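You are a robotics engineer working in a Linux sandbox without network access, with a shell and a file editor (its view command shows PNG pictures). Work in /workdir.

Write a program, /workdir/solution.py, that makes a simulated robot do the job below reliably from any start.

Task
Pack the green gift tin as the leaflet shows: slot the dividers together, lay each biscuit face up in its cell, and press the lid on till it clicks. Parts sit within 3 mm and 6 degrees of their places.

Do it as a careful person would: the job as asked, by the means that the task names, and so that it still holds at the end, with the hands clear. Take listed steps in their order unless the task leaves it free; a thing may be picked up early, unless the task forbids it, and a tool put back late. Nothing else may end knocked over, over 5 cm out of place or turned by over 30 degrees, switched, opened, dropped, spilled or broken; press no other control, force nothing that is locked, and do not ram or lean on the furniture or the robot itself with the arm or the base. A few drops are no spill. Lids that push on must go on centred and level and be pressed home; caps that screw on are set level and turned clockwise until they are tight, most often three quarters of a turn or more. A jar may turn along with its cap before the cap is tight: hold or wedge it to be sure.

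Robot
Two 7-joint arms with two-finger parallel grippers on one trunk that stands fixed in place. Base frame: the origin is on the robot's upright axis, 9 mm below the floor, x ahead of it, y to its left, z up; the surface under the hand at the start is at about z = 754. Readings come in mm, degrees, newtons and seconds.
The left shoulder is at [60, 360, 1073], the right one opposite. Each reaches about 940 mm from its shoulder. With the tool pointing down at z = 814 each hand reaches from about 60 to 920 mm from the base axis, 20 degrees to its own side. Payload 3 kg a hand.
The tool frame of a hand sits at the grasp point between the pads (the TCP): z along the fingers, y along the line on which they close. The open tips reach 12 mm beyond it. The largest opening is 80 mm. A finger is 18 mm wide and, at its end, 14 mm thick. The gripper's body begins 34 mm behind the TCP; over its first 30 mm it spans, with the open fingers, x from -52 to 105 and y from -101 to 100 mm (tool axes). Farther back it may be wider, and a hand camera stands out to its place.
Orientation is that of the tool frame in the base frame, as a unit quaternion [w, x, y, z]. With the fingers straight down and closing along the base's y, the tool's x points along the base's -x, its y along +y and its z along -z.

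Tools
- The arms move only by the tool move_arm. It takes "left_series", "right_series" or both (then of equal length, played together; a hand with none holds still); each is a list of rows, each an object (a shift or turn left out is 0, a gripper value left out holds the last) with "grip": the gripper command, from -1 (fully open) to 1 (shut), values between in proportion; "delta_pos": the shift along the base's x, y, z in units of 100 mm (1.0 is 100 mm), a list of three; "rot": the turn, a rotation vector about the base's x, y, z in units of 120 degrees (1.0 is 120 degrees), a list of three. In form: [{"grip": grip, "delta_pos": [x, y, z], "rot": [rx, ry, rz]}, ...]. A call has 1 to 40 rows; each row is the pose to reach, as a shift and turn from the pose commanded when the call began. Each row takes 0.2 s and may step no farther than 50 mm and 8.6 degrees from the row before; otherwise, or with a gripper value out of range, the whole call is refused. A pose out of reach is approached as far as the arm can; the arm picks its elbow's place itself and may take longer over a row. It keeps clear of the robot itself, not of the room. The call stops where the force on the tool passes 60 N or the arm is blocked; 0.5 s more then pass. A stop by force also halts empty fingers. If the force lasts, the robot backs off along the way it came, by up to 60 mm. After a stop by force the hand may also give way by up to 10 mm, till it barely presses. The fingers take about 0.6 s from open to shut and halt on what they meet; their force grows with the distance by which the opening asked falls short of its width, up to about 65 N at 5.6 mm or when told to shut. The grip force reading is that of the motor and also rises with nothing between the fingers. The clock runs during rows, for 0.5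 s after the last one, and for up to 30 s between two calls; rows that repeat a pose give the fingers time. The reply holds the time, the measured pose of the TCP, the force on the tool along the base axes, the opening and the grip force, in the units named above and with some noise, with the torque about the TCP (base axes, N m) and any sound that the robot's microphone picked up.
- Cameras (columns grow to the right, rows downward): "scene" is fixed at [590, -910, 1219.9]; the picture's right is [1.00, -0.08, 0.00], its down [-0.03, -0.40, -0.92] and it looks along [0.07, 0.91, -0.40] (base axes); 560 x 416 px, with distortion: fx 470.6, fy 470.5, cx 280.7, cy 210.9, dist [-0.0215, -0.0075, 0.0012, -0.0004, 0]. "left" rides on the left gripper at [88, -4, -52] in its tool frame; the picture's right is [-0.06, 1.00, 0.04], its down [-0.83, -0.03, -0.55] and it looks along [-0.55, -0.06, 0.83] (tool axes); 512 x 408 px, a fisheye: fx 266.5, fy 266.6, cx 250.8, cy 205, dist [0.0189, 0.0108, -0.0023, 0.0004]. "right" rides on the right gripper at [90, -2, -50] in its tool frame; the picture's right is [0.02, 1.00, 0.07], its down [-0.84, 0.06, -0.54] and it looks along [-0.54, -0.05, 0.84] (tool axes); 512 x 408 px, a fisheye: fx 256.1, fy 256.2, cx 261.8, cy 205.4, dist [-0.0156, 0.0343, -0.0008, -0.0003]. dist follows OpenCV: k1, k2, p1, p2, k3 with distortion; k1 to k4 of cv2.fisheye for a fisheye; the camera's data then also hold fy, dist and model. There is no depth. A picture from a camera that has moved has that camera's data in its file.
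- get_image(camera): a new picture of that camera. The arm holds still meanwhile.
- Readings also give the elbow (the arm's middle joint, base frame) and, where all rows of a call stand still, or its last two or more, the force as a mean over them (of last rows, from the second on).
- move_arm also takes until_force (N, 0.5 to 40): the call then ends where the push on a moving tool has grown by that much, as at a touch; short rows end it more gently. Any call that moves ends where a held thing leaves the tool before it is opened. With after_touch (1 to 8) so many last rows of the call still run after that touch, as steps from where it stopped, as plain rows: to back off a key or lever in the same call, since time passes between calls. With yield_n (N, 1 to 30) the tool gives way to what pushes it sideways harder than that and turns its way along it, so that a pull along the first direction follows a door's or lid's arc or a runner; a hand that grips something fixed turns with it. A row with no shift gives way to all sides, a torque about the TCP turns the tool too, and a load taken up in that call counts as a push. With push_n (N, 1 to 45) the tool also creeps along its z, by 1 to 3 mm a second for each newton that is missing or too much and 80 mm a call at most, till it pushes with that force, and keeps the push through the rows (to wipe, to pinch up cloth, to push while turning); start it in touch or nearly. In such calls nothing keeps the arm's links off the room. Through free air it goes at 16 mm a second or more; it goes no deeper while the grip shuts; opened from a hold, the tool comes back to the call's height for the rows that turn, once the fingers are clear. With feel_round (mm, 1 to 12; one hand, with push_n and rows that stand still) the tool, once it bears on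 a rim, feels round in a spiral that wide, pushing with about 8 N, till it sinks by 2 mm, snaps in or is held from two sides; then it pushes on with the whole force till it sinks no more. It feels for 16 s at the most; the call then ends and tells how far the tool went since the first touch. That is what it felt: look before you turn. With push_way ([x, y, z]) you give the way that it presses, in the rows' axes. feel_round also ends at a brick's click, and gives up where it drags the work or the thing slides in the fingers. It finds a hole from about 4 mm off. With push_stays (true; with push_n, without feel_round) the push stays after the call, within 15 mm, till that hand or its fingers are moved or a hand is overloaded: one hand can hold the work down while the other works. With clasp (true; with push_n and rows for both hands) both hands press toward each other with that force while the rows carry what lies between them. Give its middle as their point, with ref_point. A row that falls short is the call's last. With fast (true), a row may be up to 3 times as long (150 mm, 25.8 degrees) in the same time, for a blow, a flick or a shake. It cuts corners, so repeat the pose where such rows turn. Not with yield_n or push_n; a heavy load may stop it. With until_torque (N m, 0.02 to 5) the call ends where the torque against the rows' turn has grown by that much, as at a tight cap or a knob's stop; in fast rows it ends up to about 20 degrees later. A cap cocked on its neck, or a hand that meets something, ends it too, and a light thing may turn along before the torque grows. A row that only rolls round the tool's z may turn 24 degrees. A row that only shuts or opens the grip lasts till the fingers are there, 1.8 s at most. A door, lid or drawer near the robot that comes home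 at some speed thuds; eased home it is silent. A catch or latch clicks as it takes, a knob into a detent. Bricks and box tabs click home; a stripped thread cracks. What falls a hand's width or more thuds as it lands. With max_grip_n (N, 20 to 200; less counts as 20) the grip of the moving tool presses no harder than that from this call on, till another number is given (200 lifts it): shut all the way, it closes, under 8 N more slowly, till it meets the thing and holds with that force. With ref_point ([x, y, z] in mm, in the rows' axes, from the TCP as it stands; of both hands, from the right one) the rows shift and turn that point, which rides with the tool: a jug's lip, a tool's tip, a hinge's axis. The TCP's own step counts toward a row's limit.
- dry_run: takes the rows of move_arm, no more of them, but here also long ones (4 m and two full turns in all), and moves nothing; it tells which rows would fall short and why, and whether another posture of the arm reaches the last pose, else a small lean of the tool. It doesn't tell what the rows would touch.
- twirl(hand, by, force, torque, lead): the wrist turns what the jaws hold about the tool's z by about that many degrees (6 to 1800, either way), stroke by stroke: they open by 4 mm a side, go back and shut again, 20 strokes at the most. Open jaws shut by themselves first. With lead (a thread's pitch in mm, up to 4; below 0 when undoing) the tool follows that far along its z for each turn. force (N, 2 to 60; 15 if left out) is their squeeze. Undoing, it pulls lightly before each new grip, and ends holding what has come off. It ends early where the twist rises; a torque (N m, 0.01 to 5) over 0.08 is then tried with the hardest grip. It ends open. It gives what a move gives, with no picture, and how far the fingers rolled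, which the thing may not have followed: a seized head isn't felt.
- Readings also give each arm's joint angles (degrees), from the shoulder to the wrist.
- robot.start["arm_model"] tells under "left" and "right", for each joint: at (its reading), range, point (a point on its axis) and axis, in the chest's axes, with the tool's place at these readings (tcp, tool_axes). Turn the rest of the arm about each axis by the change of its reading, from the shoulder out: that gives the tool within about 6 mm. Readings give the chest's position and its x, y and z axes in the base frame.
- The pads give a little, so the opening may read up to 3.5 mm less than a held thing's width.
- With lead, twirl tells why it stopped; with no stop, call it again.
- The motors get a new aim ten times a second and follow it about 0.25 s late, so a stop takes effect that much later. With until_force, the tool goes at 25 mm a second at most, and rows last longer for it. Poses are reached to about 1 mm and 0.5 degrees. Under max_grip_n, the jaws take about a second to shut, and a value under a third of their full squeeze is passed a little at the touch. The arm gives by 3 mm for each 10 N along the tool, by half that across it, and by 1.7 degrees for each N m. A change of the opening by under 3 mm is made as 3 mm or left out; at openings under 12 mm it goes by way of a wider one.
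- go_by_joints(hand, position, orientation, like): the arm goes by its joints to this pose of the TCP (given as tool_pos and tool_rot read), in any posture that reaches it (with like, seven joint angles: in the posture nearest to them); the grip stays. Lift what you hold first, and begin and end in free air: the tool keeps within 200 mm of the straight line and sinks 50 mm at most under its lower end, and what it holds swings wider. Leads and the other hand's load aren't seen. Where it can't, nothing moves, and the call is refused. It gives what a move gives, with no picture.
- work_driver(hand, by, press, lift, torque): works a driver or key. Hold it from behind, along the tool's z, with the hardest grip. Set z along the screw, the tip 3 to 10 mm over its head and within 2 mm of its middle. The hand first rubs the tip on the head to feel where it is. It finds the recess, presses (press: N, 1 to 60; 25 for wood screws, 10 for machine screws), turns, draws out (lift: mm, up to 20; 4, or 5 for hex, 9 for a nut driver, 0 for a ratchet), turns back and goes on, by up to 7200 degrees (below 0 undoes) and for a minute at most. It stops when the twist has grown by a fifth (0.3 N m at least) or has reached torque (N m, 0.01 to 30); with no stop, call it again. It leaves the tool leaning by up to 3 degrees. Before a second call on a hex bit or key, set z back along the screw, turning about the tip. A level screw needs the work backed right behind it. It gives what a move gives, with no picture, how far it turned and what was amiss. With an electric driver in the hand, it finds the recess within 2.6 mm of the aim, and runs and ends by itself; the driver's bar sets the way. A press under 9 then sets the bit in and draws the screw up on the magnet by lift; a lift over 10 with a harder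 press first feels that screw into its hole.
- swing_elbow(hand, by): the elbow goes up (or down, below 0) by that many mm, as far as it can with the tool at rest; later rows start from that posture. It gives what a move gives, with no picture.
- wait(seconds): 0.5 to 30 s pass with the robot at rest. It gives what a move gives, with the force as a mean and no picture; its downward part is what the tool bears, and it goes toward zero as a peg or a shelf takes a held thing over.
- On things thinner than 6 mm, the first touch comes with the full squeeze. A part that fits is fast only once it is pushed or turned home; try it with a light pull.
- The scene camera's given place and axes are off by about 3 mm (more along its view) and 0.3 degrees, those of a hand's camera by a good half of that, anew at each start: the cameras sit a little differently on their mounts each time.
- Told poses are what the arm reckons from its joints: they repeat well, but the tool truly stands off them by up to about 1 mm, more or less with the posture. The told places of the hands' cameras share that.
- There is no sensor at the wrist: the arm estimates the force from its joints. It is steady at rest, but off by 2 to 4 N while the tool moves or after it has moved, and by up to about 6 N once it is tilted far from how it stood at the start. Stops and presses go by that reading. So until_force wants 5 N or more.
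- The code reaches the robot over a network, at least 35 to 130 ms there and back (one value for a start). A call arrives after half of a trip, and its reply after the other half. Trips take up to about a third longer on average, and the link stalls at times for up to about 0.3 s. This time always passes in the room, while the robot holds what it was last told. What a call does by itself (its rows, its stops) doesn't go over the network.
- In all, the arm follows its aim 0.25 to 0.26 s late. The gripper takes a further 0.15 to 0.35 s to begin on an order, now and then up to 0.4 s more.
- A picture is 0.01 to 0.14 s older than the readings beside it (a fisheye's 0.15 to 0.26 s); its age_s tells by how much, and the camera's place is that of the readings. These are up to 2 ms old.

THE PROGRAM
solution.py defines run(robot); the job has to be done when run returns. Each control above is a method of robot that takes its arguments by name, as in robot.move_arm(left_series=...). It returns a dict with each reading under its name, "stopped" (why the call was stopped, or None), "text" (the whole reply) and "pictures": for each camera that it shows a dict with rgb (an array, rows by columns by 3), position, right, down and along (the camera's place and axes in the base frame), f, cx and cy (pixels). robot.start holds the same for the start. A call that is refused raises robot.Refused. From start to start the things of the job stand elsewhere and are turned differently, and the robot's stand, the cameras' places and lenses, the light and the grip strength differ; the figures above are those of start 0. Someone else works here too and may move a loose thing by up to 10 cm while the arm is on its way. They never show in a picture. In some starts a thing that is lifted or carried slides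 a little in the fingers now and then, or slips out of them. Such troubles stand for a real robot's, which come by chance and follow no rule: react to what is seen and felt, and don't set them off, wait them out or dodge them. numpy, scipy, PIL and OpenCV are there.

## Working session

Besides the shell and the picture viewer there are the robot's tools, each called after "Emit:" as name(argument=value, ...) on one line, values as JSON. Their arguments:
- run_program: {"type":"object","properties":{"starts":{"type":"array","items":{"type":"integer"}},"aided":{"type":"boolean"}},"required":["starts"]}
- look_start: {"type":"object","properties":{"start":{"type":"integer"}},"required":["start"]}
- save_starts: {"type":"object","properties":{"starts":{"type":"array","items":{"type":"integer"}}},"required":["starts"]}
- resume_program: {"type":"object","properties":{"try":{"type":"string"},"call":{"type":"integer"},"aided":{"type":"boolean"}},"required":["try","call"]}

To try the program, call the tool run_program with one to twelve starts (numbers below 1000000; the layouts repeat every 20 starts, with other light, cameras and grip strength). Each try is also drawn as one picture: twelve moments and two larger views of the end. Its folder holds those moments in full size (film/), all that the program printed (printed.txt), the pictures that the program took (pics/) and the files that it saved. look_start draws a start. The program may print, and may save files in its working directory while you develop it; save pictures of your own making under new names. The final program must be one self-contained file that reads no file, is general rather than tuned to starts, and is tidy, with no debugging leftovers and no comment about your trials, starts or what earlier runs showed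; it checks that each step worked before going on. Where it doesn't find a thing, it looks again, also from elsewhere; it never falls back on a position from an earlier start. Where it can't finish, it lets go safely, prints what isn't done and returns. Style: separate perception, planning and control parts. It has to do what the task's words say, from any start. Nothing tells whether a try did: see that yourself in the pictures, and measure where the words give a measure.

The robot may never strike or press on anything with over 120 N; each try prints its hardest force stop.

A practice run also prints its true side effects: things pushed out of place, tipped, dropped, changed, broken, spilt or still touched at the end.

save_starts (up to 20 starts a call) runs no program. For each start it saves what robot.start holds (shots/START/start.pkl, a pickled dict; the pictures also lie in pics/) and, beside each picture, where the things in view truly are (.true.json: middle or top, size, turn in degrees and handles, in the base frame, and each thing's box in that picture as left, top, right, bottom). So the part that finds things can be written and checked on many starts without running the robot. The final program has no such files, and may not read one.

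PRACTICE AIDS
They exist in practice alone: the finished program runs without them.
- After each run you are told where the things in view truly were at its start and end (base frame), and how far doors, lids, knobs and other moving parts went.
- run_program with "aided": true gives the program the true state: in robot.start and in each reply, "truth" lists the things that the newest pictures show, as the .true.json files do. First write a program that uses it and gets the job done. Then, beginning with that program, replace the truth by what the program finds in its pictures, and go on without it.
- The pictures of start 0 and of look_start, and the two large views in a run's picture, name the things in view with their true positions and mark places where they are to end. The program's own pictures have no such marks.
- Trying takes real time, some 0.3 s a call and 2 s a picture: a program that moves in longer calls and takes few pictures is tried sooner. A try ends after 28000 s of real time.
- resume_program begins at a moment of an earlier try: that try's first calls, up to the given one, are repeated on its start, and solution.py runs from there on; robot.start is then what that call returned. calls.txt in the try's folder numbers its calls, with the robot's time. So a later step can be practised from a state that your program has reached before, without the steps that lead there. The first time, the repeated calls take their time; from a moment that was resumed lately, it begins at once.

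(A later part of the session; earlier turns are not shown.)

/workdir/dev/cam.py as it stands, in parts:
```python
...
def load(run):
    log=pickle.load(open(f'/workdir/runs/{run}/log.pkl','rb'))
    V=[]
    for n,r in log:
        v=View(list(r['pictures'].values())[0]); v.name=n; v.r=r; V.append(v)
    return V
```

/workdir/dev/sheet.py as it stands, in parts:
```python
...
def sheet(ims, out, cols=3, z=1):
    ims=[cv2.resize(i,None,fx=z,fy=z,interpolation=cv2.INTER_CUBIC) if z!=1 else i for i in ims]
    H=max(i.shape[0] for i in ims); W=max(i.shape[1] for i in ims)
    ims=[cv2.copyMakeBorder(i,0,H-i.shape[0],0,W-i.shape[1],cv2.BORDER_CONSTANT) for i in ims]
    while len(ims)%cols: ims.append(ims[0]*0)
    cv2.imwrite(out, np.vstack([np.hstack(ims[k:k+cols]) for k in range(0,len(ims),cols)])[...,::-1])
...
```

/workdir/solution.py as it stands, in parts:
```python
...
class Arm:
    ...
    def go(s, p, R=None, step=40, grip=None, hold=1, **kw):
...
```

View /workdir/view/s.png

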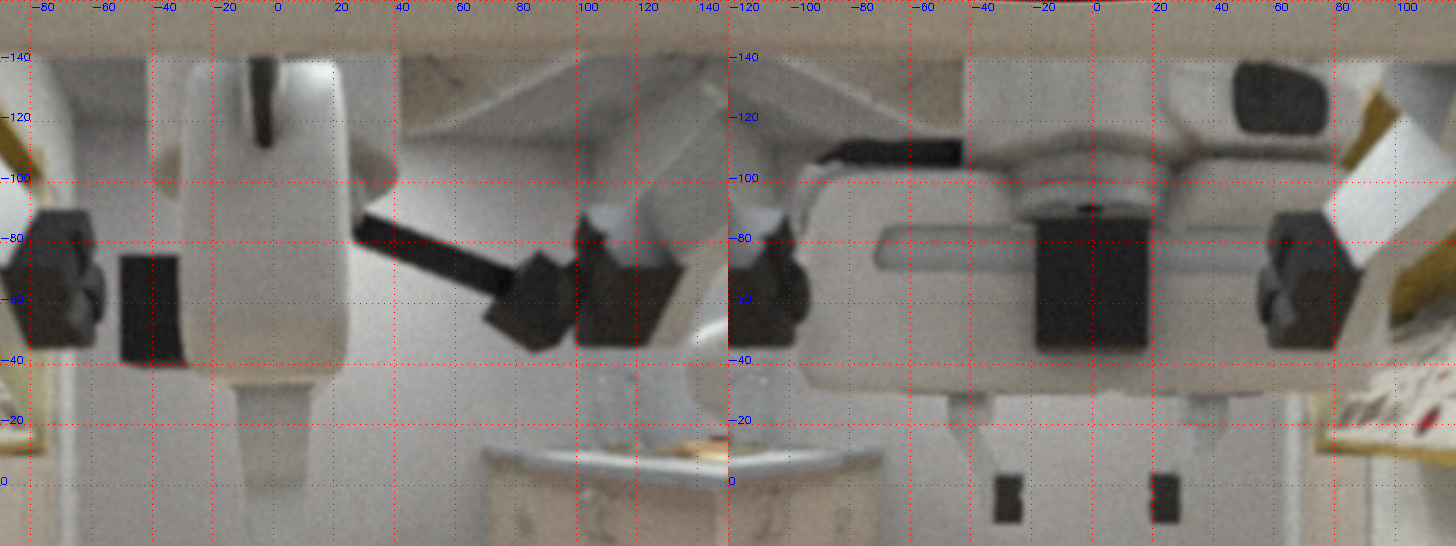

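```bash
cd /workdir && mkdir -p src && cat > src/a_head.py <<'E'
"""Pack the gift tin: slot the dividers in, lay the biscuits in their cells, press the lid on.

Lengths are in mm and angles in degrees, in the robot's base frame. The sizes of the parts are
those of a set of scale 1; the scale of the set on the table is measured from its tin.
"""
from dataclasses import dataclass, replace

import cv2
import numpy as np
from scipy import ndimage
from scipy.optimize import least_squares
from scipy.spatial.transform import Rotation

# The set.
TIN_HALF, TIN_HEIGHT, TIN_FLOOR = 96.0, 40.0, 3.6
CELL_PITCH = 64.0
CARD_HALF, CARD_HEIGHT, CARD_THICKNESS = 93.0, 32.0, 2.5
RACK_PITCH, RACK_TOP = 33.0, 37.2
BISCUIT_RADIUS, BISCUIT_HEIGHT, TRAY_FLOOR = 22.6, 15.3, 4.0
LID_HALF, LID_SKIRT, KNOB_HEIGHT, KNOB_RADIUS = 100.5, 12.0, 24.0, 11.7

# The gripper, in its tool frame.
TIP, FINGER_HALF_WIDTH, FINGER_THICKNESS, WIDE_OPEN = 12.0, 9.0, 14.0, 80.0

UP = np.array([0.0, 0.0, 1.0])
FINGERS_DOWN = np.diag([-1.0, 1.0, -1.0])


class Trouble(Exception):
    """A step can't be finished."""


# ---------------------------------------------------------------------------------------------
# Geometry
# ---------------------------------------------------------------------------------------------

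def wrap(angle, period=360.0, around=0.0):
    return (angle - around + period / 2) % period - period / 2 + around


def turn(rotvec):
    return Rotation.from_rotvec(rotvec, degrees=True).as_matrix()


def rotvec_of(matrix):
    return Rotation.from_matrix(matrix).as_rotvec(degrees=True)


def about_z(angle):
    return turn(np.multiply.outer(angle, UP))


def heading(angle):
    angle = np.radians(angle)
    return np.stack([np.cos(angle), np.sin(angle), np.zeros_like(angle)], -1)


def bearing(vector):
    return np.degrees(np.arctan2(vector[..., 1], vector[..., 0]))


def length(vector):
    return np.linalg.norm(vector, axis=-1)


def flat_distance(a, b):
    return length((np.asarray(a) - b)[..., :2])


def at_height(point, z):
    return np.array([point[0], point[1], z], float)


@dataclass
class Pose:
    """A frame, or a stack of frames: origin p, axes in the columns of R."""
    p: np.ndarray
    R: np.ndarray

    def __mul__(self, other):
        return Pose(self.p + self.R @ other.p, self.R @ other.R)

    def inverse(self):
        return Pose(-self.R.T @ self.p, self.R.T)

    def apply(self, points):
        return np.asarray(points, float) @ np.swapaxes(self.R, -1, -2) + self.p[..., None, :]

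    def moved(self, shift):
        return Pose(self.p + shift, self.R)

    def raised(self, height):
        return self.moved(height * UP)

    @property
    def yaw(self):
        return bearing(self.R[..., :, 1]) - 90.0

    @property
    def lean(self):
        return np.degrees(np.arccos(min(1.0, abs(self.R[2, 2]))))


def hand_pose(tips, yaw, tilt=0.0):
    """The hand with its fingertips at a point. Its camera faces yaw; tilt above 0 lowers the camera."""
    R = about_z(yaw) @ turn([0.0, -tilt, 0.0]) @ FINGERS_DOWN
    return Pose(np.asarray(tips, float) - TIP * R[..., :, 2], R)

E
cat > src/c_reach.py <<'E'

# ---------------------------------------------------------------------------------------------
# Planning
# ---------------------------------------------------------------------------------------------

class Reach:
    """What an arm can reach and how it gives under load, from the robot's own arm model."""

    JOINT_GIVE = np.array([1.0, 1.0, 1.0, 1.0, 2.0, 2.0, 2.0])

    def __init__(self, start, side):
        model = start["arm_model"][side]
        self.side = side
        self.points, self.axes = np.array(model["point"]), np.array(model["axis"])
        self.angles, self.tcp = np.array(model["at"]), np.array(model["tcp"])
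        self.shoulder = np.array(start["chest position"]) + self.points[1]
        self.span = length(self.points[3] - self.points[1]) + length(self.points[5] - self.points[3])
        hand = self.tcp - self.points[5]
        self.hand_length = abs(hand @ self.axes[6])
        self.hand_offset = np.sqrt(hand @ hand - self.hand_length ** 2)
        low, high = sorted(-np.sign(hand @ self.axes[6]) * np.array(model["range"][6]))
        self.twist_middle, self.twist_range = (low + high) / 2, (high - low) / 2

    def slack(self, pose):
        """How far the arm is from being fully stretched."""
        along = pose.R[..., :, 2]
        flange = pose.p - self.hand_length * along - self.shoulder
        axial = np.sum(flange * along, -1)
        radial = np.sqrt(np.maximum(np.sum(flange ** 2, -1) - axial ** 2, 0.0))
        return self.span - np.hypot(axial, radial - self.hand_offset)

    def twist(self, pose):
        """The wrist's turn from the posture with the camera on the shoulder's side."""
        home = np.einsum("...i,...ij->...j", self.shoulder - pose.p, pose.R)
        return wrap(bearing(home), around=self.twist_middle)

    def yaw(self, pose):
        """The hand's yaw, counted the way round that the wrist can go."""
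        return wrap(pose.yaw, around=self.twist(pose) + bearing(pose.p - self.shoulder))

    def cost(self, pose):
        """0 for a comfortable pose, more near the arm's limits, infinite beyond them."""
        slack, twist = self.slack(pose), self.twist(pose)
        spare = self.twist_range - np.abs(twist - self.twist_middle)
        cost = (np.maximum(0.0, 25.0 - slack) ** 2 / 25.0 + np.maximum(0.0, 30.0 - spare) / 3.0
                + np.abs(twist) / 60.0)
        return np.where((slack > 2.0) & (spare > 10.0), cost, np.inf)

    def drawn_in(self, pose, slack):
        """The pose, shifted toward the shoulder as far as it takes to leave that much slack."""
        for _ in range(6):
            lack = slack - self.slack(pose)
            if lack > 0:
                pose = pose.moved(lack * heading(bearing(self.shoulder - pose.p)))
        return pose

    def give(self, angles):
        """Shift and turn of the tool for each mm that an upward force lifts it off its aim."""
        frame, points, axes = Pose(np.zeros(3), np.eye(3)), [], []
        for point, axis, change in zip(self.points, self.axes, np.asarray(angles) - self.angles):
            points.append(frame.apply([point])[0])
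            axes.append(frame.R @ axis)
            R = turn(axis * change)
            frame = frame * Pose(point - R @ point, R)
        levers = np.cross(axes, frame.apply([self.tcp]) - points)
        joints = self.JOINT_GIVE * levers[:, 2]
        shift = joints @ levers
        return shift / shift[2], np.degrees(joints @ np.array(axes)) / shift[2]

    def path(self, start, goal, step):
        """Poses from start to goal, at most step apart, that ease in and out and stay in reach."""
        spin = self.yaw(goal) - self.yaw(start)
        swing = rotvec_of(about_z(-spin) @ goal.R @ start.R.T)
        slack = min(self.slack(start), self.slack(goal), 15.0) - 1.0
        count = int(np.ceil(1.3 * max(length(goal.p - start.p) / step, (abs(spin) + length(swing)) / 8.0, 0.1)))
        while True:
            shares = np.arange(1, count + 1) / count
            shares -= 0.3 * np.sin(2 * np.pi * shares) / (2 * np.pi)
            poses = [self.drawn_in(Pose(start.p + t * (goal.p - start.p),
                                        about_z(t * spin) @ turn(t * swing) @ start.R), slack) for t in shares]
            if length(np.diff([start.p] + [pose.p for pose in poses], axis=0)).max() < 48.0:
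                return poses
            count += 2

E
cat > src/e_arm.py <<'E'

# ---------------------------------------------------------------------------------------------
# Control
# ---------------------------------------------------------------------------------------------

class Arm:
    """One arm: its readings, and moves given as poses in the base frame."""

    def __init__(self, robot, side):
        self.robot, self.side = robot, side
        self.reach = Reach(robot.start, side)
        self.sounds = []
        self._read(robot.start)

    def _read(self, reply):
        w, x, y, z = reply[self.side + "_tool_rot"]
        self.pose = Pose(np.array(reply[self.side + "_tool_pos"], float), Rotation.from_quat([x, y, z, w]).as_matrix())
        self.force = np.array(reply[self.side + "_wrist_force"], float)
        self.torque = np.array(reply[self.side + "_torque"], float)
        self.opening = reply[self.side + "_grip_width"]
        self.angles = reply[self.side + "_joint angles"]
        self.stopped = reply["stopped"]
        if reply.get("heard"):
            self.sounds.append(str(reply["heard"]))

    def _send(self, steps, opening=None, **options):
        """One call of move_arm; a step is a shift and a rotation vector."""
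        rows = [{"delta_pos": [float(v) / 100 for v in shift], "rot": [float(v) / 120 for v in spin]}
                for shift, spin in steps]
        if opening is not None:
            for row in rows:
                row["grip"] = float(np.clip(1 - 2 * opening / WIDE_OPEN, -1, 1))
        self._read(self.robot.move_arm(**{self.side + "_series": rows}, **options))

    def move(self, *goals, step=40.0, **options):
        """Go through the goals. False if something stopped the arm."""
        poses = []
        for start, goal in zip((self.pose,) + goals, goals):
            poses += self.reach.path(start, goal, step)
        for first in range(0, len(poses), 40):
            here = self.pose
            self._send([(pose.p - here.p, rotvec_of(pose.R @ here.R.T)) for pose in poses[first:first + 40]], **options)
            if self.stopped:
                return False
        return True

    def settle(self, goal, within=0.35):
        """Take out what is left of the error after a move in free air."""
        for _ in range(5):
            if length(goal.p - self.pose.p) < within and length(rotvec_of(goal.R @ self.pose.R.T)) < 0.25:
                break
            self.move(goal)

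    def set_opening(self, opening, **options):
        self._send([(np.zeros(3), np.zeros(3))] * 3, opening, **options)

    def press(self, line, done, limit, step=1.5):
        """Push straight down along the upright through line until done(force), or up to a force.

        The arm gives sideways as well as upward, so its aim is led off the line to make up for that.
        """
        aim, rest = self.pose, self.force[2]
        for _ in range(80):
            shift, spin = self.reach.give(self.angles)
            z = aim.p[2] - step
            sag = max(0.0, self.pose.p[2] - z - step / 2)
            goal = Pose(at_height(line.p - sag * shift, z), turn(-sag * spin) @ line.R)
            self._send([(goal.p - aim.p, rotvec_of(goal.R @ aim.R.T))])
            aim = self.pose if self.stopped else goal
            force = self.force[2] - rest
            if self.stopped or force > limit or done(force):
                break
        lowest = self.pose
        self._send([(t * (lowest.p - aim.p), t * rotvec_of(lowest.R @ aim.R.T)) for t in (0.25, 0.5, 0.75, 1.0)])
        return lowest

E
cat > dev/rec.py <<'E'

# ---- development recorder (not part of the final program)
import pickle as _pickle
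_run = run
class _Rec:
    def __init__(s, robot):
        s._r = robot; s.start = robot.start; s.Refused = robot.Refused; s.log = [('start', {}, robot.start, '')]
    def __getattr__(s, n):
        f = getattr(s._r, n)
        def call(**kw):
            import sys
            fr = sys._getframe(1); names = []
            while fr and fr.f_code.co_name != 'run': names.append(fr.f_code.co_name); fr = fr.f_back
            r = f(**kw); s.log.append((n, kw, r, '<'.join(names) + ':' + str(globals().get('TAG', '')))); return r
        return call
def run(robot):
    global REC
    REC = _Rec(robot)
    try: _run(REC)
    finally:
        _pickle.dump(REC.log, open('rec.pkl', 'wb'))
        open('notes.txt', 'w').write('\n'.join(NOTES))
NOTES = []
def note(*a):
    NOTES.append('[%d] ' % (len(REC.log) - 1) + ' '.join(str(np.round(x, 2)) if isinstance(x, (float, np.ndarray, np.floating)) else str(x) for x in a))
E
cat > dev/aided.py <<'E'
TAG=''
def run(robot):
    L,R=Arm(robot,'left'),Arm(robot,'right')
    def snap(A,tag):
        global TAG
        TAG=tag
        return robot.get_image(camera=A.side)['truth']
    sel=lambda T,n:[t for t in T if n in t['name']]
    C=lambda t:np.array(t['centre'],float)
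    def nearest(T,n,p):
        c=sel(T,n); return min(c,key=lambda t:length(C(t)-p)) if c else None
    def look(A,target,yaw,tilt,dist,ang):
        h=hand_pose([0,0,0],yaw,tilt); ray=h.R@[-np.sin(np.radians(ang)),0,np.cos(np.radians(ang))]
        return A.reach.drawn_in(Pose(target-ray*dist-h.R@[88,0,-52],h.R),15)
    def travel(A,g,z,**kw):
        zz=max(z,min(A.pose.p[2],g.p[2]))
        A.move(A.pose.raised(max(0,zz-A.pose.p[2])),g.raised(max(0,zz-g.p[2])),g,**kw)
        if length(A.pose.p-g.p)>3: note('SHORT',A.side,A.pose.p-g.p,A.angles,A.stopped)
    def park(A): travel(A,hand_pose([430,450 if A is L else -450,1020],0),z0+130,opening=80)
    L.move(hand_pose([660,260,1070],0,-18),opening=80); R.move(hand_pose([660,-240,1070],0,-18),opening=80)
    TL=snap(L,'survey'); TR=snap(R,'survey')
    t=sel(TL+TR,'green gift')[0]; s=t['size'][0]/194; z0=t['foot_top_z'][0]; tin=C(t); tin[2]=z0+40*s
    park(L)
    for A in (R,L):
        b=bearing(tin-A.reach.shoulder)
        for dy,d in ((0,260),(65,170),(-65,170)):
            travel(A,look(A,tin,b+dy,0,d,25),z0+130); snap(A,'tin')
        if A is R: park(R)
    far=flat_distance(tin,L.reach.shoulder)
    if far>755:
        y=wrap(t['yaw'],90); g=hand_pose(tin-heading(y)*95*s-10*UP,y-90); sh=heading(bearing(L.reach.shoulder-tin)*.5+90)*(far-750)*1.05
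        A=L
        if L.reach.slack(g)<15: A=R; park(L); g=hand_pose(tin-heading(y)*95*s-10*UP,y+90)
        travel(A,g.raised(25),z0+100,opening=24); snap(A,'wall'); A.move(g,step=10); A.set_opening(0,max_grip_n=30); note('wall',A.opening)
        A.move(g.moved(sh),step=10); A.set_opening(24); A.move(A.pose.raised(80),opening=None)
        if A is R: park(R)
        tin=tin+sh; travel(L,look(L,tin,0,0,220,25),z0+130,opening=80); t=sel(snap(L,'tin2'),'green gift')[0]; note('tin moved',sh,C(t)-tin,t['yaw']); tin[:2]=C(t)[:2]
    psi=wrap(t['yaw'],90,-25)
    def upd(T):
        nonlocal psi
        t=sel(T,'green gift')
        if t: tin[:2]=C(t[0])[:2]; psi=wrap(t[0]['yaw'],90,psi)
    def inhand(A,t):
        return np.round(A.pose.R.T@(C(t)-A.pose.p),1), round(float(wrap(t['yaw']-A.pose.yaw))), t['tilt']
    ob=wrap(psi+45,90,60)
    travel(R,look(R,tin,ob,15,330,35),z0+130)
    for i,c in enumerate(sorted(sel(TL,'card div'),key=lambda c:c['tilt'])):
        p=C(c); p[2]=c['foot_top_z'][1]
        travel(L,look(L,p,wrap(c['yaw']-90,180),0,160,25),z0+110,opening=80); c=nearest(snap(L,'card_side'),'card div',p); p=C(c); p[2]=c['foot_top_z'][1]
        g=hand_pose(p-15*UP,wrap(c['yaw'],180,-90))
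        travel(L,g.raised(30),z0+110,opening=18); L.settle(g.raised(30)); c2=nearest(snap(L,'card_hover'),'card div',p)
        if length(C(c2)-C(c))>3: note('CARD MOVED',C(c2)-C(c)); return
        L.move(g,step=10); L.settle(g); L.set_opening(0,max_grip_n=200); note('card grip',L.opening,inhand(L,nearest(snap(L,'card_grip'),'card div',p)))
        L.move(g.raised(20),step=8)
        def seat():
            y=psi if i<2 else psi-90
            return hand_pose(at_height(tin+heading(y+90)*32*s*(1 if i%2 else -1),z0+(TIN_FLOOR+32)*s-15),y)
        travel(L,seat().raised(44*s),z0+110); note('carried',L.opening,L.stopped,L.sounds)
        if L.opening<0.6: note('LOST',snap(L,'lost')); return
        T=snap(L,'card_over'); upd(T); note('card over',inhand(L,nearest(T,'card div',L.pose.p))); snap(R,'card_obs')
        L.move(seat().raised(40*s)); L.settle(seat().raised(40*s)); note('settled',L.pose.p-seat().raised(40*s).p)
        pr=[]
        def done(f):
            pr.append('%.1f:%.0f'%(L.pose.p[2]-seat().p[2],f)); return L.pose.p[2]-seat().p[2]>33*s and f>6
        low=L.press(seat(),done,25,2.5); note('pressed',low.p-seat().p,' '.join(pr))
        L.set_opening(14); L.move(L.pose.raised(70)); T=snap(L,'card_done'); old=tin.copy(); upd(T); c=nearest(T,'card div',seat().p); note('card done',C(c)-seat().p,c['tilt'],'tin',tin-old)
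        if low.p[2]-seat().p[2]>3: note('FAILED'); return
    park(L); park(R); last=R
    B=sel(TR,'biscuit')
    yaws=np.arange(0,360,6.)
    for kind,cells,per in (('choc',[(1,1),(1,-1),(-1,1),(-1,-1)],6),('apri',[(1,0),(0,1),(0,-1),(-1,0)],72),('rasp',[(0,0)],360)):
      for cell in cells:
       for attempt in range(3):
        goal=lambda tl:at_height(tin+about_z(psi)@[cell[0]*64*s,cell[1]*64*s,0],z0+40*s+1+9*abs(np.sin(np.radians(tl))))
        best=(np.inf,)
        for b in sel(B,kind):
            p=C(b); p[2]=b['foot_top_z'][1]-6
            others=np.array([C(o) for o in B if o is not b]+[[0,0,0]])
            f=np.concatenate([p+heading(yaws+90)[:,None]*k*(23*s+11)+heading(yaws)[:,None]*np.array([-5,5])[:,None] for k in (-1,1)],1)
            free=flat_distance(f[:,:,None],others).min((1,2))>23*s+11
            for A in (L,R):
              for tl in (0,-10,10,-18,18,-25,-30,-35):
                c1=A.reach.cost(hand_pose(p,yaws,tl))+np.where(free,0,np.inf)+abs(tl)/3
                for d in np.arange(0,360,per)+psi-b['yaw']:
                    c=c1+A.reach.cost(hand_pose(goal(tl),yaws+d,tl))+abs(wrap(d))/100; k=np.argmin(c)
                    if c[k]<best[0]: best=(c[k],b,A,tl,yaws[k],d,p)
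        if best[0]==np.inf: note('no plan',kind,cell); break
        _,b,A,tl,y,d,p=best
        if A is not last: park(last); last=A
        g=hand_pose(p,y,tl); travel(A,g.raised(45),z0+110,opening=46*s+9); A.settle(g.raised(45),.6); T=snap(A,'b_hover'); b2=nearest(T,kind,p)
        if b2 is None or flat_distance(C(b2),p)>2:
            note('BISCUIT MOVED'); park(A); last=R; R.move(hand_pose([660,-240,1070],0,-18)); B=[b for b in sel(snap(R,'survey2'),'biscuit') if flat_distance(C(b),tin)>120]; continue
        A.move(g,step=12); A.settle(g,.6); A.set_opening(0,max_grip_n=20); i0=inhand(A,nearest(snap(A,'b_grip'),kind,p)); w=A.opening
        travel(A,hand_pose(goal(tl),y+d,tl).raised(16),z0+85); st=A.stopped
        if A.opening<35: note('LOST',A.pose.p,A.sounds,st); A.move(A.pose.raised(80),opening=80); note(nearest(snap(A,'lost'),kind,A.pose.p)); park(A); last=R; R.move(hand_pose([660,-240,1070],0,-18)); B=[b for b in sel(snap(R,'survey2'),'biscuit') if flat_distance(C(b),tin)>120]; continue
        T=snap(A,'b_over'); upd(T); i1=inhand(A,nearest(T,kind,A.pose.p))
        g=hand_pose(goal(tl),y+d,tl); A.settle(g.raised(16),.6); A.move(g,step=5,until_force=8); st=A.stopped; A.settle(g); e=A.pose.p-g.p
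        A.set_opening(A.opening+5); A.move(A.pose.raised(45)); T=snap(A,'b_done'); upd(T); b2=nearest(T,kind,goal(0))
        note(kind,cell,A.side,tl,round(y),'w',w,i0,i1,'e',e,'res',(C(b2)-goal(0))[:2],round(wrap(b2['yaw']-psi,per)),b2['tilt'],st or '',A.sounds); A.sounds=[]
        B.remove(b); break
    park(R)
    c=sel(TL,'lid')[0]; p=np.array(c['handles'][0])
    travel(L,look(L,p,0,0,230,25),z0+130,opening=80); c=sel(snap(L,'lid_look'),'lid')[0]; p=np.array(c['handles'][0])-7*UP
    best=(np.inf,)
    goal=lambda: at_height(tin,z0+40*s+10)
    for tl in (0,-10,10,-18,-25,-30):
        for d in np.arange(0,360,90)+psi-c['yaw']:
            cc=L.reach.cost(hand_pose(p,yaws,tl))+L.reach.cost(hand_pose(goal(),yaws+d,tl))+abs(tl)/3; k=np.argmin(cc)
            if cc[k]<best[0]: best=(cc[k],tl,yaws[k],d)
    _,tl,y,d=best; g=hand_pose(p,y,tl); travel(L,g.raised(50),z0+130,opening=50); c2=sel(snap(L,'lid_hover'),'lid')[0]
    if length(C(c2)-C(c))>3: note('LID MOVED',C(c2)-C(c)); return
    L.move(g,step=12); L.settle(g); L.set_opening(0,max_grip_n=200); note('lid grip',tl,L.opening,inhand(L,sel(snap(L,'lid_grip'),'lid')[0]))
    travel(L,hand_pose(goal(),y+d,tl).raised(30),z0+125); T=snap(L,'lid_over'); upd(T); c=sel(T,'lid')[0]; note('lid over',L.opening,inhand(L,c))
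    if L.opening<5: return
    g=hand_pose(goal()-(C(c)-L.pose.p-TIP*L.pose.R[:,2])*[1,1,0],y+d-wrap(c['yaw']-psi,90),tl); L.move(g.raised(18)); L.settle(g.raised(18)); pr=[]; L.sounds=[]
    def done(f):
        pr.append('%.1f:%.0f%s'%(L.pose.p[2]-g.p[2],f,''.join(L.sounds))); L.sounds=[]; return False
    low=L.press(g,done,45,2.5); note('lid pressed',low.p-g.p,' '.join(pr))
    L.set_opening(50); L.move(L.pose.raised(60)); travel(L,look(L,tin,0,0,230,25),z0+130,opening=80); T=snap(L,'lid_done'); note([(t['centre'],t['yaw'],t['tilt'],t['foot_top_z']) for t in sel(T,'gift tin')[:2]])
E
cat src/a_head.py src/c_reach.py src/e_arm.py dev/aided.py dev/rec.py > solution.py; python3 - <<'E'
import pickle,runpy,numpy as np
m=runpy.run_path('solution.py'); s=pickle.load(open('shots/0/start.pkl','rb'))
class Rb: start=s
for side in('left','right'):
    A=m['Arm'](Rb,side); r=A.reach; print(r.span,r.hand_length,r.hand_offset,r.twist_middle,r.twist(A.pose),A.angles[6],r.yaw(A.pose),r.give(A.angles),r.cost(m['hand_pose']([700,0,770],np.arange(0,360,60.),0)))
E
```

```text
719.357998273038 206.9887 88.03526607167157 -45.0 17.50935114592545 18.0 0.11459152082900204 (array([ 0.24091805, -0.0823725 ,  1.        ]), array([-3.09591734e-02, -1.16039221e-01, -1.08101502e-04])) [0.48918254 1.60616667        inf 2.51081746 1.51081746 0.51081746]
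719.3522677193209 206.9917 88.05598293761759 45.0 -3.1640516707530537 3.1 0.11459152082898205 (array([0.4018    , 0.02180145, 1.        ]), array([ 6.06608982e-03, -1.33090147e-01, -1.88968711e-05])) [0.48940923 0.51059077 1.51059077 2.51059077        inf 1.61092715]
```

Emit:
run_program(starts=[6,18], aided=true)

```text
start 6: the program ran to its end; ended at 571 s after 502 calls; force stops 1, the hardest at 112 N; side effects: linzer apricot broken; linzer raspberry broken; picture: runs/009_start6/film.png
truly, at the start (base frame, mm): green gift tin middle [662.0, -14.0, 759.0], turned 14.0 degrees; card divider middle [476.0, 244.0, 760.0], turned 93.0 degrees; card divider middle [509.0, 245.0, 760.0], turned 93.0 degrees; card divider middle [542.0, 247.0, 760.0], turned 93.0 degrees; card divider middle [575.0, 248.0, 760.0], turned 93.0 degrees; chocolate sandwich biscuit middle [524.0, -263.0, 751.0], turned 107.0 degrees; chocolate sandwich biscuit middle [556.0, -316.0, 751.0], turned -83.0 degrees; chocolate sandwich biscuit middle [619.0, -431.0, 751.0], turned 141.0 degrees; chocolate sandwich biscuit middle [738.0, -328.0, 751.0], turned 166.0 degrees; apricot sandwich biscuit middle [736.0, -253.0, 751.0], turned 106.0 degrees; apricot sandwich biscuit middle [631.0, -243.0, 751.0], turned -48.0 degrees; apricot sandwich biscuit middle [627.0, -355.0, 751.0], turned 57.0 degrees; apricot sandwich biscuit middle [697.0, -422.0, 751.0], turned 116.0 degrees; raspberry sandwich biscuit middle [546.0, -417.0, 751.0], turned 86.0 degrees; gift tin lid middle [707.0, 254.0, 771.0], turned 93.0 degrees; divider board middle [634.0, 251.0, 746.0], turned -87.0 degrees
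truly, at the end (base frame, mm): green gift tin middle [650.0, -3.0, 759.0], turned 14.0 degrees; apricot sandwich biscuit middle [-9159.0, 20874.0, -59998.0], turned 57.0 degrees; raspberry sandwich biscuit middle [-9229.0, 22873.0, -59998.0], turned 86.0 degrees; gift tin lid middle [650.0, -3.0, 787.0], turned 104.0 degrees; divider board middle [634.0, 251.0, 746.0], turned -87.0 degrees; gift tin leaflet middle [973.0, -26.0, 874.0], turned -87.0 degrees; small baking tray middle [640.0, -338.0, 746.0], turned -94.0 degrees

start 18: the program ran to its end; ended at 582 s after 539 calls; force stops 0; side effects: none; picture: runs/009_start18/film.png
truly, at the start (base frame, mm): green gift tin middle [747.0, -183.0, 775.0], turned -89.0 degrees; card divider middle [583.0, 196.0, 776.0], turned 75.0 degrees; card divider middle [617.0, 186.0, 776.0], turned 75.0 degrees; card divider middle [651.0, 177.0, 776.0], turned 75.0 degrees; card divider middle [685.0, 168.0, 776.0], turned 75.0 degrees; chocolate sandwich biscuit middle [605.0, -366.0, 767.0], turned -161.0 degrees; chocolate sandwich biscuit middle [758.0, -371.0, 767.0], turned 82.0 degrees; chocolate sandwich biscuit middle [659.0, -539.0, 767.0], turned -169.0 degrees; chocolate sandwich biscuit middle [770.0, -463.0, 767.0], turned -68.0 degrees; apricot sandwich biscuit middle [571.0, -454.0, 766.0], turned 21.0 degrees; apricot sandwich biscuit middle [680.0, -373.0, 766.0], turned -144.0 degrees; apricot sandwich biscuit middle [688.0, -466.0, 766.0], turned 124.0 degrees; apricot sandwich biscuit middle [750.0, -531.0, 766.0], turned 104.0 degrees; raspberry sandwich biscuit middle [584.0, -532.0, 766.0], turned 48.0 degrees; gift tin lid middle [861.0, 212.0, 786.0], turned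 48.0 degrees; divider board middle [745.0, 152.0, 761.0], turned -105.0 degrees
truly, at the end (base frame, mm): green gift tin middle [613.0, -133.0, 775.0], turned -90.0 degrees; gift tin lid middle [613.0, -133.0, 805.0], turned -1.0 degrees; small baking tray middle [679.0, -458.0, 760.0], turned -90.0 degrees; divider board middle [744.0, 152.0, 761.0], turned -105.0 degrees; gift tin leaflet middle [1009.0, -182.0, 889.0], turned -99.0 degrees
```

```bash
cd /workdir; cut -c1-330 runs/009_start6/notes.txt | sed 's/array//g; s/  */ /g'; echo; echo; grep -v -e settled -e carried -e 'card grip' runs/009_start18/notes.txt | cut -c1-250| sed 's/array//g; s/  */ /g'; ls -la runs/009_start6/rec.pkl; df -h . | tail -1
```

```text
[36] card grip 1.8 (([-0.5, 0.2, 12.7]), -180, 0)
[38] carried 1.8 None []
[39] card over (([-2. , 0.9, 13.1]), -180, 1)
[46] settled [-0.34 -0.45 0.1 ]
[70] pressed [-2.14 1.85 0.1 ] 38.2:0 35.6:-0 33.8:1 30.4:-0 28.2:0 26.1:0 22.7:1 21.9:3 21.6:7 20.6:9 18.0:8 15.6:10 12.5:9 10.2:9 8.3:10 6.6:9 4.0:10 1.7:10 0.1:11 0.1:16 0.1:20 0.1:22
[73] card done [ 0.26 1.05 -12.6 ] 0 tin [0. 2. 0.]
[90] card grip 1.8 (([ 0.1, 0.1, 12.8]), 180, 0)
[92] carried 1.8 None []
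[93] card over (([-0.8, 0.1, 12.6]), -180, 0)
[100] settled [ 0.24 -0.35 0.5 ]
[124] pressed [-2.36 1.45 0. ] 37.7:0 35.7:0 33.4:0 30.5:0 27.9:1 25.2:-0 23.2:1 21.7:3 21.2:9 19.6:8 17.9:8 14.9:9 12.3:8 10.2:9 7.0:9 4.5:8 1.7:8 -0.2:8 -0.2:12 -0.2:16 -0.2:18 0.0:22
[127] card done [ -0.26 -0.05 -12.6 ] 0 tin [-2. 2. 0.]
[144] card grip 1.8 (([ 0.2, 0.1, 12.9]), -180, 180)
[146] carried 1.8 None []
[147] card over (([-0.5, 0.5, 12.6]), -180, 179)
[154] settled [-0.05 0.14 0.1 ]
[179] pressed [-3.45 1.94 0.1 ] 37.7:1 35.4:0 32.6:1 30.3:1 27.7:1 25.5:1 23.2:2 22.4:5 22.3:10 21.2:11 18.5:11 16.4:12 13.9:11 10.8:11 8.0:10 5.4:11 3.2:12 0.8:10 0.1:15 0.1:19 0.1:21 0.1:23 0.1:25
[182] card done [ 0.05 -0.26 -12.6 ] 180 tin [-3. 2. 0.]
[199] card grip 1.8 (([ 0.6, 0.2, 12.3]), -180, 180)
[201] carried 1.8 None []
[202] card over (([ 0.6, 1.2, 12.3]), 180, 180)
[205] settled [-0.05 -0.04 -0.3 ]
[230] pressed [-2.95 1.66 -0.5 ] 37.6:-2 35.4:-1 33.1:0 29.6:-2 27.5:-3 24.7:-3 22.7:-2 22.7:2 22.4:4 20.5:6 17.9:5 15.3:4 12.6:5 10.0:5 7.7:5 4.7:5 2.8:5 0.0:5 -0.5:8 -0.5:11 -0.5:16 -0.5:19 -0.5:22
[233] card done [ -0.05 0.26 -12.6 ] 180 tin [-3. 2. 0.]
[262] choc (1, 1) right 0 6 w 44.9 (([-0.2, -0.4, 13.1]), 160, 0) (([ 0.5, -0.6, 13.7]), 161, 0) e [ 0.08 -0.78 -0.3 ] res [ 0.38 -2.58] 1 0 []
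[290] choc (1, -1) right 0 354 w 44.4 (([ 0.7, -0. , 14.1]), 147, 0) (([ 1. , -0.3, 14. ]), 147, 1) e [ 0.02 -0.18 0.5 ] res [-0.58 0.62] -1 0 []
[319] choc (-1, 1) left 0 306 w 44.7 (([ 0.1, 0.4, 13.8]), 161, 0) (([ 0.5, 1.2, 13.7]), 161, 0) e [ 0.28 -0.62 1. ] res [0.58 0.38] 0 0 []
[344] choc (-1, -1) right 0 6 w 45.1 (([-0.2, -0.5, 12.7]), -89, 0) (([ 0.5, -0.1, 13.2]), -89, 0) e [ 1.12 -0.62 -0.3 ] res [ 0.62 -0.42] 0 0 []
[360] LOST [715.6 9.7 808.2] ['crash'] None
[362] {'name': 'apricot sandwich biscuit', 'centre': [737.0, -254.0, 751.0], 'size': [46.0, 46.0, 15.0], 'yaw': 106.0, 'tilt': 0, 'foot_top_z': [743.0, 759.0]}
[380] apri (1, 0) right 0 354 w 44.4 (([ 1.2, -0.2, 14.6]), 123, 0) (([ 1.3, 0.1, 15.6]), 122, 0) e [0.3 0.12 0. ] res [-0.1 -0.48] 1 0 ['crash']
[410] apri (0, 1) right 0 30 w 44.4 (([-0.6, -0.1, 13.9]), -78, 0) (([ 0.3, -0.1, 13.8]), -77, 0) e [-0.12 0.3 0.2 ] res [ 0.48 -0.1 ] -1 0 []
[436] apri (0, -1) right 0 30 w 44.4 (([ 0.2, 0.2, 14.3]), 77, 0) (([-0.3, -0.3, 17.3]), 78, 1) e [-0.78 -0.1 -0.6 ] res [-0.48 0.1 ] 2 0 []
[436] no plan apri (-1, 0)
[452] LOST [654.5 -5.3 808.2] ['crash'] None
[454] {'name': 'raspberry sandwich biscuit', 'centre': [-9229.0, 22873.0, -59998.0], 'size': [46.0, 46.0, 15.0], 'yaw': 86.0, 'tilt': 0, 'foot_top_z': [-60006.0, -59991.0]}
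[457] no plan rasp (0, 0)
[470] lid grip 0 22.9 (([-0.2, 0.9, 15.7]), 135, 0)
[472] lid over 22.9 (([-0.9, 0.3, 15.7]), 135, 1)
[498] lid pressed [-3.83 2.16 1.6 ] 16.0:1 13.3:1 10.9:1 8.6:0 5.9:2 3.5:3 3.0:6 2.7:8 2.6:12 1.5:15snap 1.5:17 1.5:22 1.4:24 1.4:29 1.4:32 1.4:36 1.6:38 1.6:43
[502] [([650.0, -3.0, 759.0], 14.0, 0, [739.0, 779.0]), ([650.0, -3.0, 787.0], 104.0, 0, [769.0, 805.0])]


[23] wall 2.9
[29] tin moved [-124.58 43.29 0. ] [ -0.42 -1.29 -21.47] -90.0
[50] card over (([ 0.5, -0.2, 13.4]), 180, 0)
[83] pressed [-2.2 1.08 -0.5 ] 39.5:-1 37.5:-0 35.6:-0 34.6:3 33.8:6 27.3:0 25.3:-1 22.9:0 21.5:2 19.5:2 17.6:3 14.1:2 11.6:1 8.4:2 6.1:2 3.6:3 1.5:3 -0.1:4 -0.3:7 -0.3:11 -0.4:15 -0.4:17 -0.4:18 -0.5:24
[86] card done [ 0. 0.98 -13.8 ] 0 tin [-3. 1. 0.]
[106] card over (([-0.3, -0.4, 14.4]), -180, 0)
[138] pressed [-1.9 0.82 0.3 ] 40.2:0 37.4:1 35.0:1 32.6:2 29.7:1 27.3:0 25.1:0 23.7:2 22.3:5 19.4:4 17.2:4 13.7:4 11.0:5 9.2:5 6.8:4 4.2:3 1.8:4 0.3:3 0.2:12 0.2:13 0.2:13 0.2:19 0.1:23
[141] card done [ -1. 0.02 -13.8 ] 0 tin [0. 1. 0.]
[157] card over (([ 0.2, 0.1, 13.5]), -180, 180)
[189] pressed [-1.52 1.8 -0.2 ] 40.4:0 37.9:1 35.3:2 32.5:2 30.1:2 27.6:3 25.8:4 25.3:7 22.0:6 19.6:5 16.6:6 14.3:6 11.2:4 9.6:5 6.3:4 3.8:5 1.6:6 -0.2:9 -0.2:10 -0.2:14 -0.2:16 -0.2:21 -0.2:24
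[192] card done [ -0.02 0. -13.8 ] 180 tin [-2. 2. 0.]
[212] card over (([ 1. , -0.3, 14. ]), 180, 180)
[240] pressed [-1.28 0.9 -0.4 ] 40.0:0 37.6:1 35.0:2 32.4:2 30.1:2 27.4:2 25.5:2 24.6:5 23.1:6 20.8:7 18.1:7 15.9:7 13.4:5 10.4:4 7.9:5 5.7:5 3.1:5 0.1:5 -0.3:7 -0.3:10 -0.3:14 -0.4:18 -0.4:24
[243] card done [ 0.02 0. -13.8 ] 180 tin [-1. 2. 0.]
[272] choc (1, 1) right 0 0 w 47.5 (([-0.4, 0.1, 13.9]), -162, 0) (([-0.9, -0.7, 14.7]), -161, 1) e [-1.06 0.24 -0.57] res [0.04 0.04] 0 0 []
[298] choc (1, -1) right 0 0 w 47.3 (([-0.2, 0.1, 14.1]), 82, 0) (([-0.4, -0.4, 15.1]), 82, 0) e [ 0.74 -0.44 0.73] res [ 1.04 -1.04] 0 0 []
[329] choc (-1, 1) right 0 0 w 47.5 (([-0.3, -0.7, 14.5]), -68, 0) (([-0.5, -0.3, 14.5]), -68, 1) e [-0.24 1.44 0.13] res [-0.04 1.04] -3 0 []
[348] choc (-1, -1) right 0 348 w 47.5 (([ 0.3, -0.8, 14.1]), -157, 0) (([ 0.4, -0. , 15.2]), -154, 0) e [ 0.46 0.26 -0.17] res [-0.04 -0.04] -3 0 []
[369] apri (1, 0) right 0 12 w 47.9 (([ 0.4, -0.3, 13.8]), -156, 0) (([ 0.7, -0.1, 13.2]), -155, 0) e [0.14 0. 0.23] res [0.04 0. ] 1 0 []
[393] apri (0, 1) right 0 348 w 47.5 (([ 0. , -0.8, 14.2]), 116, 0) (([ 0.4, -0.4, 14.1]), 115, 0) e [-0.4 0.34 -0.07] res [0. 0.04] 0 0 []
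[400] BISCUIT MOVED
[434] apri (0, -1) right 0 348 w 47.9 (([-0.9, -0.7, 14. ]), 135, 0) (([-0.8, -0.7, 14.1]), 135, 1) e [-0.5 0.66 0.63] res [ 0. -0.04] 0 0 []
[465] apri (-1, 0) right 0 336 w 47.7 (([-0.1, -0.1, 14.2]), 45, 0) (([-0.8, -0.1, 14.2]), 45, 0) e [ 1.06 -0.1 0.33] res [ 0.96 -1. ] 0 0 []
[493] rasp (0, 0) right 0 18 w 47.3 (([ 0.1, -0.4, 14.3]), 30, 0) (([-0.7, -0.6, 14.7]), 30, 0) e [-0.3 -0.3 0.33] res [ 0. -1.] 0 0 []
[506] lid grip 10 23.9 (([ 2.4, -0.8, 16.4]), 54, 7)
[508] lid over 23.9 (([ 1.7, -0.2, 15.7]), 54, 7)
[535] lid pressed [-4.02 3.28 -1.69] 16.1:1 13.4:1 10.6:1 8.9:2 7.4:5 5.1:6 4.4:9 3.4:11 3.4:14 3.3:18 3.2:21 3.1:25 2.4:26snap 2.4:30 2.3:32 2.3:37 2.1:40 1.0:42 -0.7:45
[539] [([613.0, -133.0, 775.0], -90.0, 0, [754.0, 796.0]), ([613.0, -133.0, 805.0], -1.0, 0, [786.0, 824.0])]
-rw-r--r-- 1 agent agent 49945508 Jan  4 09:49 runs/009_start6/rec.pkl
/dev/vda        252G  1.7G   80G   3% /
```

```bash
cd /workdir && cat > dev/calls.py <<'E'
import pickle,sys,numpy as np
log=pickle.load(open(f'/workdir/runs/{sys.argv[1]}/rec.pkl','rb'))
idx=eval(sys.argv[2]) if len(sys.argv)>2 else [i for i,l in enumerate(log) if l[2].get('heard') or (l[2].get('stopped') and 'as much as was asked' not in l[2]['stopped'])]
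for i in idx:
    n,kw,r,tag=log[i]
    if n=='move_arm':
        s='left' if 'left_series' in kw else 'right'; rows=kw[s+'_series']
        print(i,s[0],len(rows),np.round(np.array(rows[-1]['delta_pos'])*100,1),'g%s'%(None if 'grip' not in rows[-1] else round(40-40*rows[-1]['grip'])),'t',r['time_s'],r[s+'_tool_pos'],'F',r[s+'_wrist_force'],'w',r[s+'_grip_width'],r[s+'_grasp_force'],r.get('heard') or '',(r['stopped'] or '')[:110], tag.split('<',1)[-1][:40] if len(sys.argv)>3 else '')
    else: print(i,n,kw,tag[-40:])
E
python3 dev/calls.py 009_start6; python3 dev/calls.py 009_start6 "list(range(345,361))+list(range(444,453))"; python3 - <<'E'
import pickle,sys; sys.path.insert(0,'dev'); from sheet import sheet
log=pickle.load(open('runs/009_start6/rec.pkl','rb'))
I=[i for i in list(range(345,363))+list(range(437,455)) if log[i][0]=='get_image']
sheet([list(log[i][2]['pictures'].values())[0]['rgb'][::-1,::-1].copy() for i in I],'view/s.png',3,.8)
E
```

```text
358 r 3 [0. 0. 0.] g0 t 404.5 [627.8, -354.7, 765.3] F [1.2, 2.2, 0.3] w 26.8 0.2 crash stopped in row 2 (right hand): the force on the tool passed its limit at 112 N (the readings are from after th 
450 r 3 [0. 0. 0.] g0 t 509.8 [547.2, -418.1, 764.9] F [-3.1, 0.8, 2.2] w 15.2 0.1 crash stopped in row 3 (right hand): the held thing left the tool; the commanded pose is now the measured one 
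488 l 1 [-1.2  0.8 -2.5] gNone t 557.8 [651.9, -5.4, 802.5] F [0.2, 0.0, 13.9] w 22.9 31.9 snap  
345 r 12 [  19.4 -270.7  -26.4] g55 t 393.3 [627.2, -354.6, 810.5] F [0.8, 0.1, 0.7] w 55.0 0.1   
346 r 1 [-0.2 -0.4 -0.5] gNone t 394.1 [627.2, -354.5, 810.5] F [1.5, -0.1, 0.8] w 55.0 0.0   
347 r 1 [-0.2 -0.5 -0.5] gNone t 394.9 [626.4, -355.7, 808.9] F [1.0, 0.5, 1.3] w 55.0 0.0   
348 r 1 [0.6 0.7 1.1] gNone t 395.7 [627.9, -355.0, 810.4] F [0.5, -0.6, 1.6] w 55.0 0.1   
349 r 1 [-0.9  0.  -0.4] gNone t 396.6 [626.9, -354.8, 810.2] F [0.9, 0.5, 1.8] w 55.0 0.0   
350 r 1 [ 0.1 -0.2 -0.2] gNone t 397.4 [627.1, -354.8, 810.3] F [1.0, 0.5, 1.8] w 55.0 0.0   
351 get_image {'camera': 'right'} snap:b_hover
352 r 5 [ -0.1  -0.2 -45.3] gNone t 399.1 [626.2, -354.7, 764.4] F [3.0, 0.6, 1.6] w 55.0 0.0   
353 r 1 [ 0.8 -0.3  0.6] gNone t 399.9 [627.8, -355.8, 764.7] F [1.4, 0.3, 1.0] w 55.0 0.0   
354 r 1 [-0.8  0.8  0.3] gNone t 400.7 [626.4, -354.7, 765.2] F [0.4, 0.8, 0.9] w 55.0 0.2   
355 r 1 [ 0.6 -0.3 -0.2] gNone t 401.5 [627.0, -355.8, 765.3] F [0.3, 1.0, 1.4] w 55.0 0.0   
356 r 1 [ 0.   0.8 -0.3] gNone t 402.3 [627.3, -354.3, 765.2] F [-0.4, 1.1, 1.1] w 55.0 0.0   
357 r 1 [-0.3 -0.7 -0.2] gNone t 403.1 [626.9, -355.2, 765.1] F [-0.2, 1.4, 0.9] w 55.0 0.2   
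358 r 3 [0. 0. 0.] g0 t 404.5 [627.8, -354.7, 765.3] F [1.2, 2.2, 0.3] w 26.8 0.2 crash stopped in row 2 (right hand): the force on the tool passed its limit at 112 N (the readings are from after th 
359 get_image {'camera': 'right'} snap:b_grip
360 r 16 [ 88.3 364.2  42.7] gNone t 408.6 [715.6, 9.7, 808.2] F [0.7, -0.1, 1.3] w 0.0 21.9   
444 r 5 [ -0.6  -0.5 -45.5] gNone t 503.6 [546.7, -418.2, 764.5] F [-0.2, 2.8, 1.0] w 55.4 0.1   
445 r 1 [0.3 0.2 0.5] gNone t 504.4 [546.6, -418.4, 765.4] F [0.0, 2.8, 1.0] w 55.4 0.0   
446 r 1 [ 0.4  0.4 -0.4] gNone t 505.2 [547.0, -417.3, 764.3] F [-0.3, 2.6, 1.5] w 55.4 0.0   
447 r 1 [ 0.  -0.7  0.7] gNone t 506.2 [547.7, -418.9, 765.5] F [-2.1, 2.2, 1.8] w 55.4 0.1   
448 r 1 [-0.7  0.9 -0.5] gNone t 507.0 [546.8, -417.8, 765.5] F [-1.1, 2.6, 1.8] w 55.4 0.0   
449 r 1 [ 0.2 -0.2 -0.5] gNone t 507.8 [546.9, -417.7, 764.4] F [-1.5, 3.2, 2.6] w 55.4 0.0   
450 r 3 [0. 0. 0.] g0 t 509.8 [547.2, -418.1, 764.9] F [-3.1, 0.8, 2.2] w 15.2 0.1 crash stopped in row 3 (right hand): the held thing left the tool; the commanded pose is now the measured one 
451 get_image {'camera': 'right'} snap:b_grip
452 r 17 [106.8 412.1  43.1] gNone t 513.9 [654.5, -5.3, 808.2] F [-0.4, 0.8, 0.3] w 6.8 27.1   
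```

View /workdir/view/s.png

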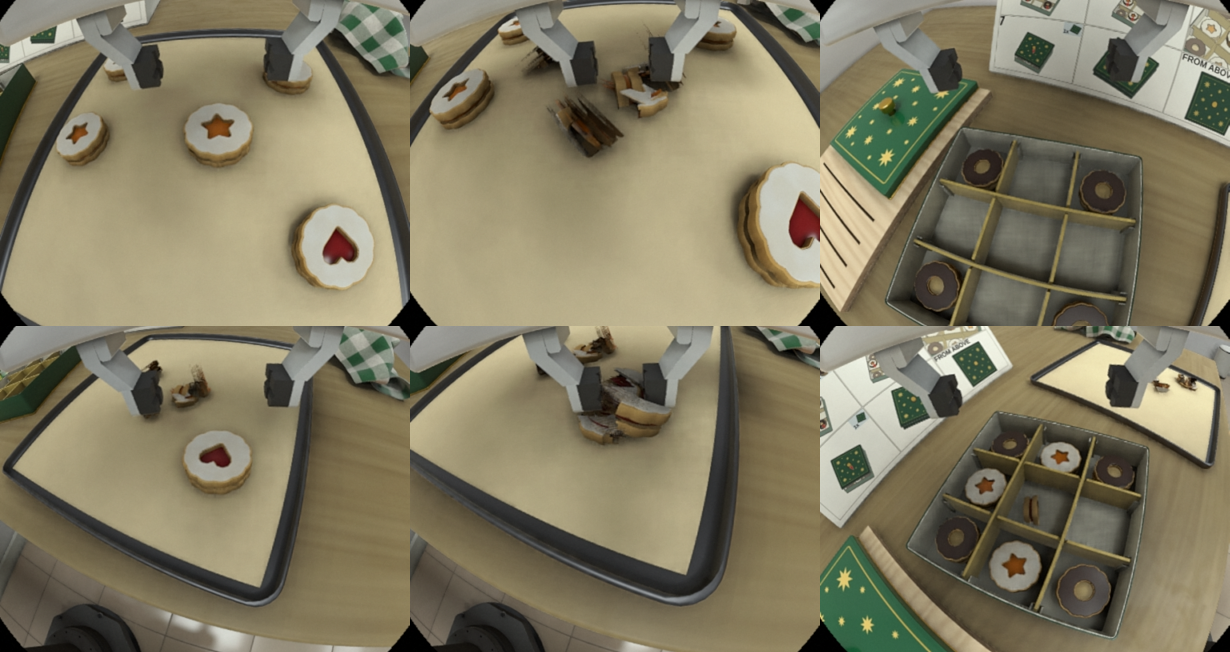

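```bash
cd /workdir && cat > dev/ex3.py <<'E'
def run(robot):
    R=Arm(robot,'right')
    B=[t for t in robot.start['truth'] if 'biscuit' in t['name']]
    def F(): return REC.log[-1][2]['right_grasp_force']
    for i,b in enumerate(B):
        p=np.array(b['centre']); p[2]=b['foot_top_z'][1]-6
        yaws=np.arange(-60,90,6.)
        others=np.array([o['centre'] for o in B if o is not b])
        f=np.stack([p+heading(yaws+90)*k*34 for k in (-1,1)],1)
        y=yaws[np.argmax(flat_distance(f[:,:,None],others).min((1,2)))]
        g=hand_pose(p,y); R.move(R.pose.raised(40),g.raised(50),opening=54)
        b2=min(robot.get_image(camera='right')['truth'],key=lambda t:length(np.array(t['centre'])-p)+1000*('bisc' not in t['name']))
        if flat_distance(b2['centre'],p)>3: note('moved'); continue
        R.move(g,step=12); R.sounds=[]; out=[]
        if i in (0,4): seq=[(52,w,200) for w in (46.5,46,45.5,45,44.5,44,43.5,43,42.5,42,41,40,38)]
        elif i in (1,5): seq=[(52,w,20) for w in (46.5,46,45.5,45,44.5,44,43.5,43,42.5,42,41,40,38)]
        else: seq=[(o,0,20) for o in np.arange(49,57,.7)]
        for o,w,m in seq:
            R.set_opening(o); R.set_opening(w,max_grip_n=m); out.append('%.1f>%.1f:%.1f/%.1f'%(o,w,R.opening,F()))
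            if R.sounds: out.append(str(R.sounds)); break
        note(b['name'][:5],m,' '.join(out)); R.set_opening(54)
E
cat src/a_head.py src/c_reach.py src/e_arm.py dev/ex3.py dev/rec.py > solution.py
```

```text
(no output)
```

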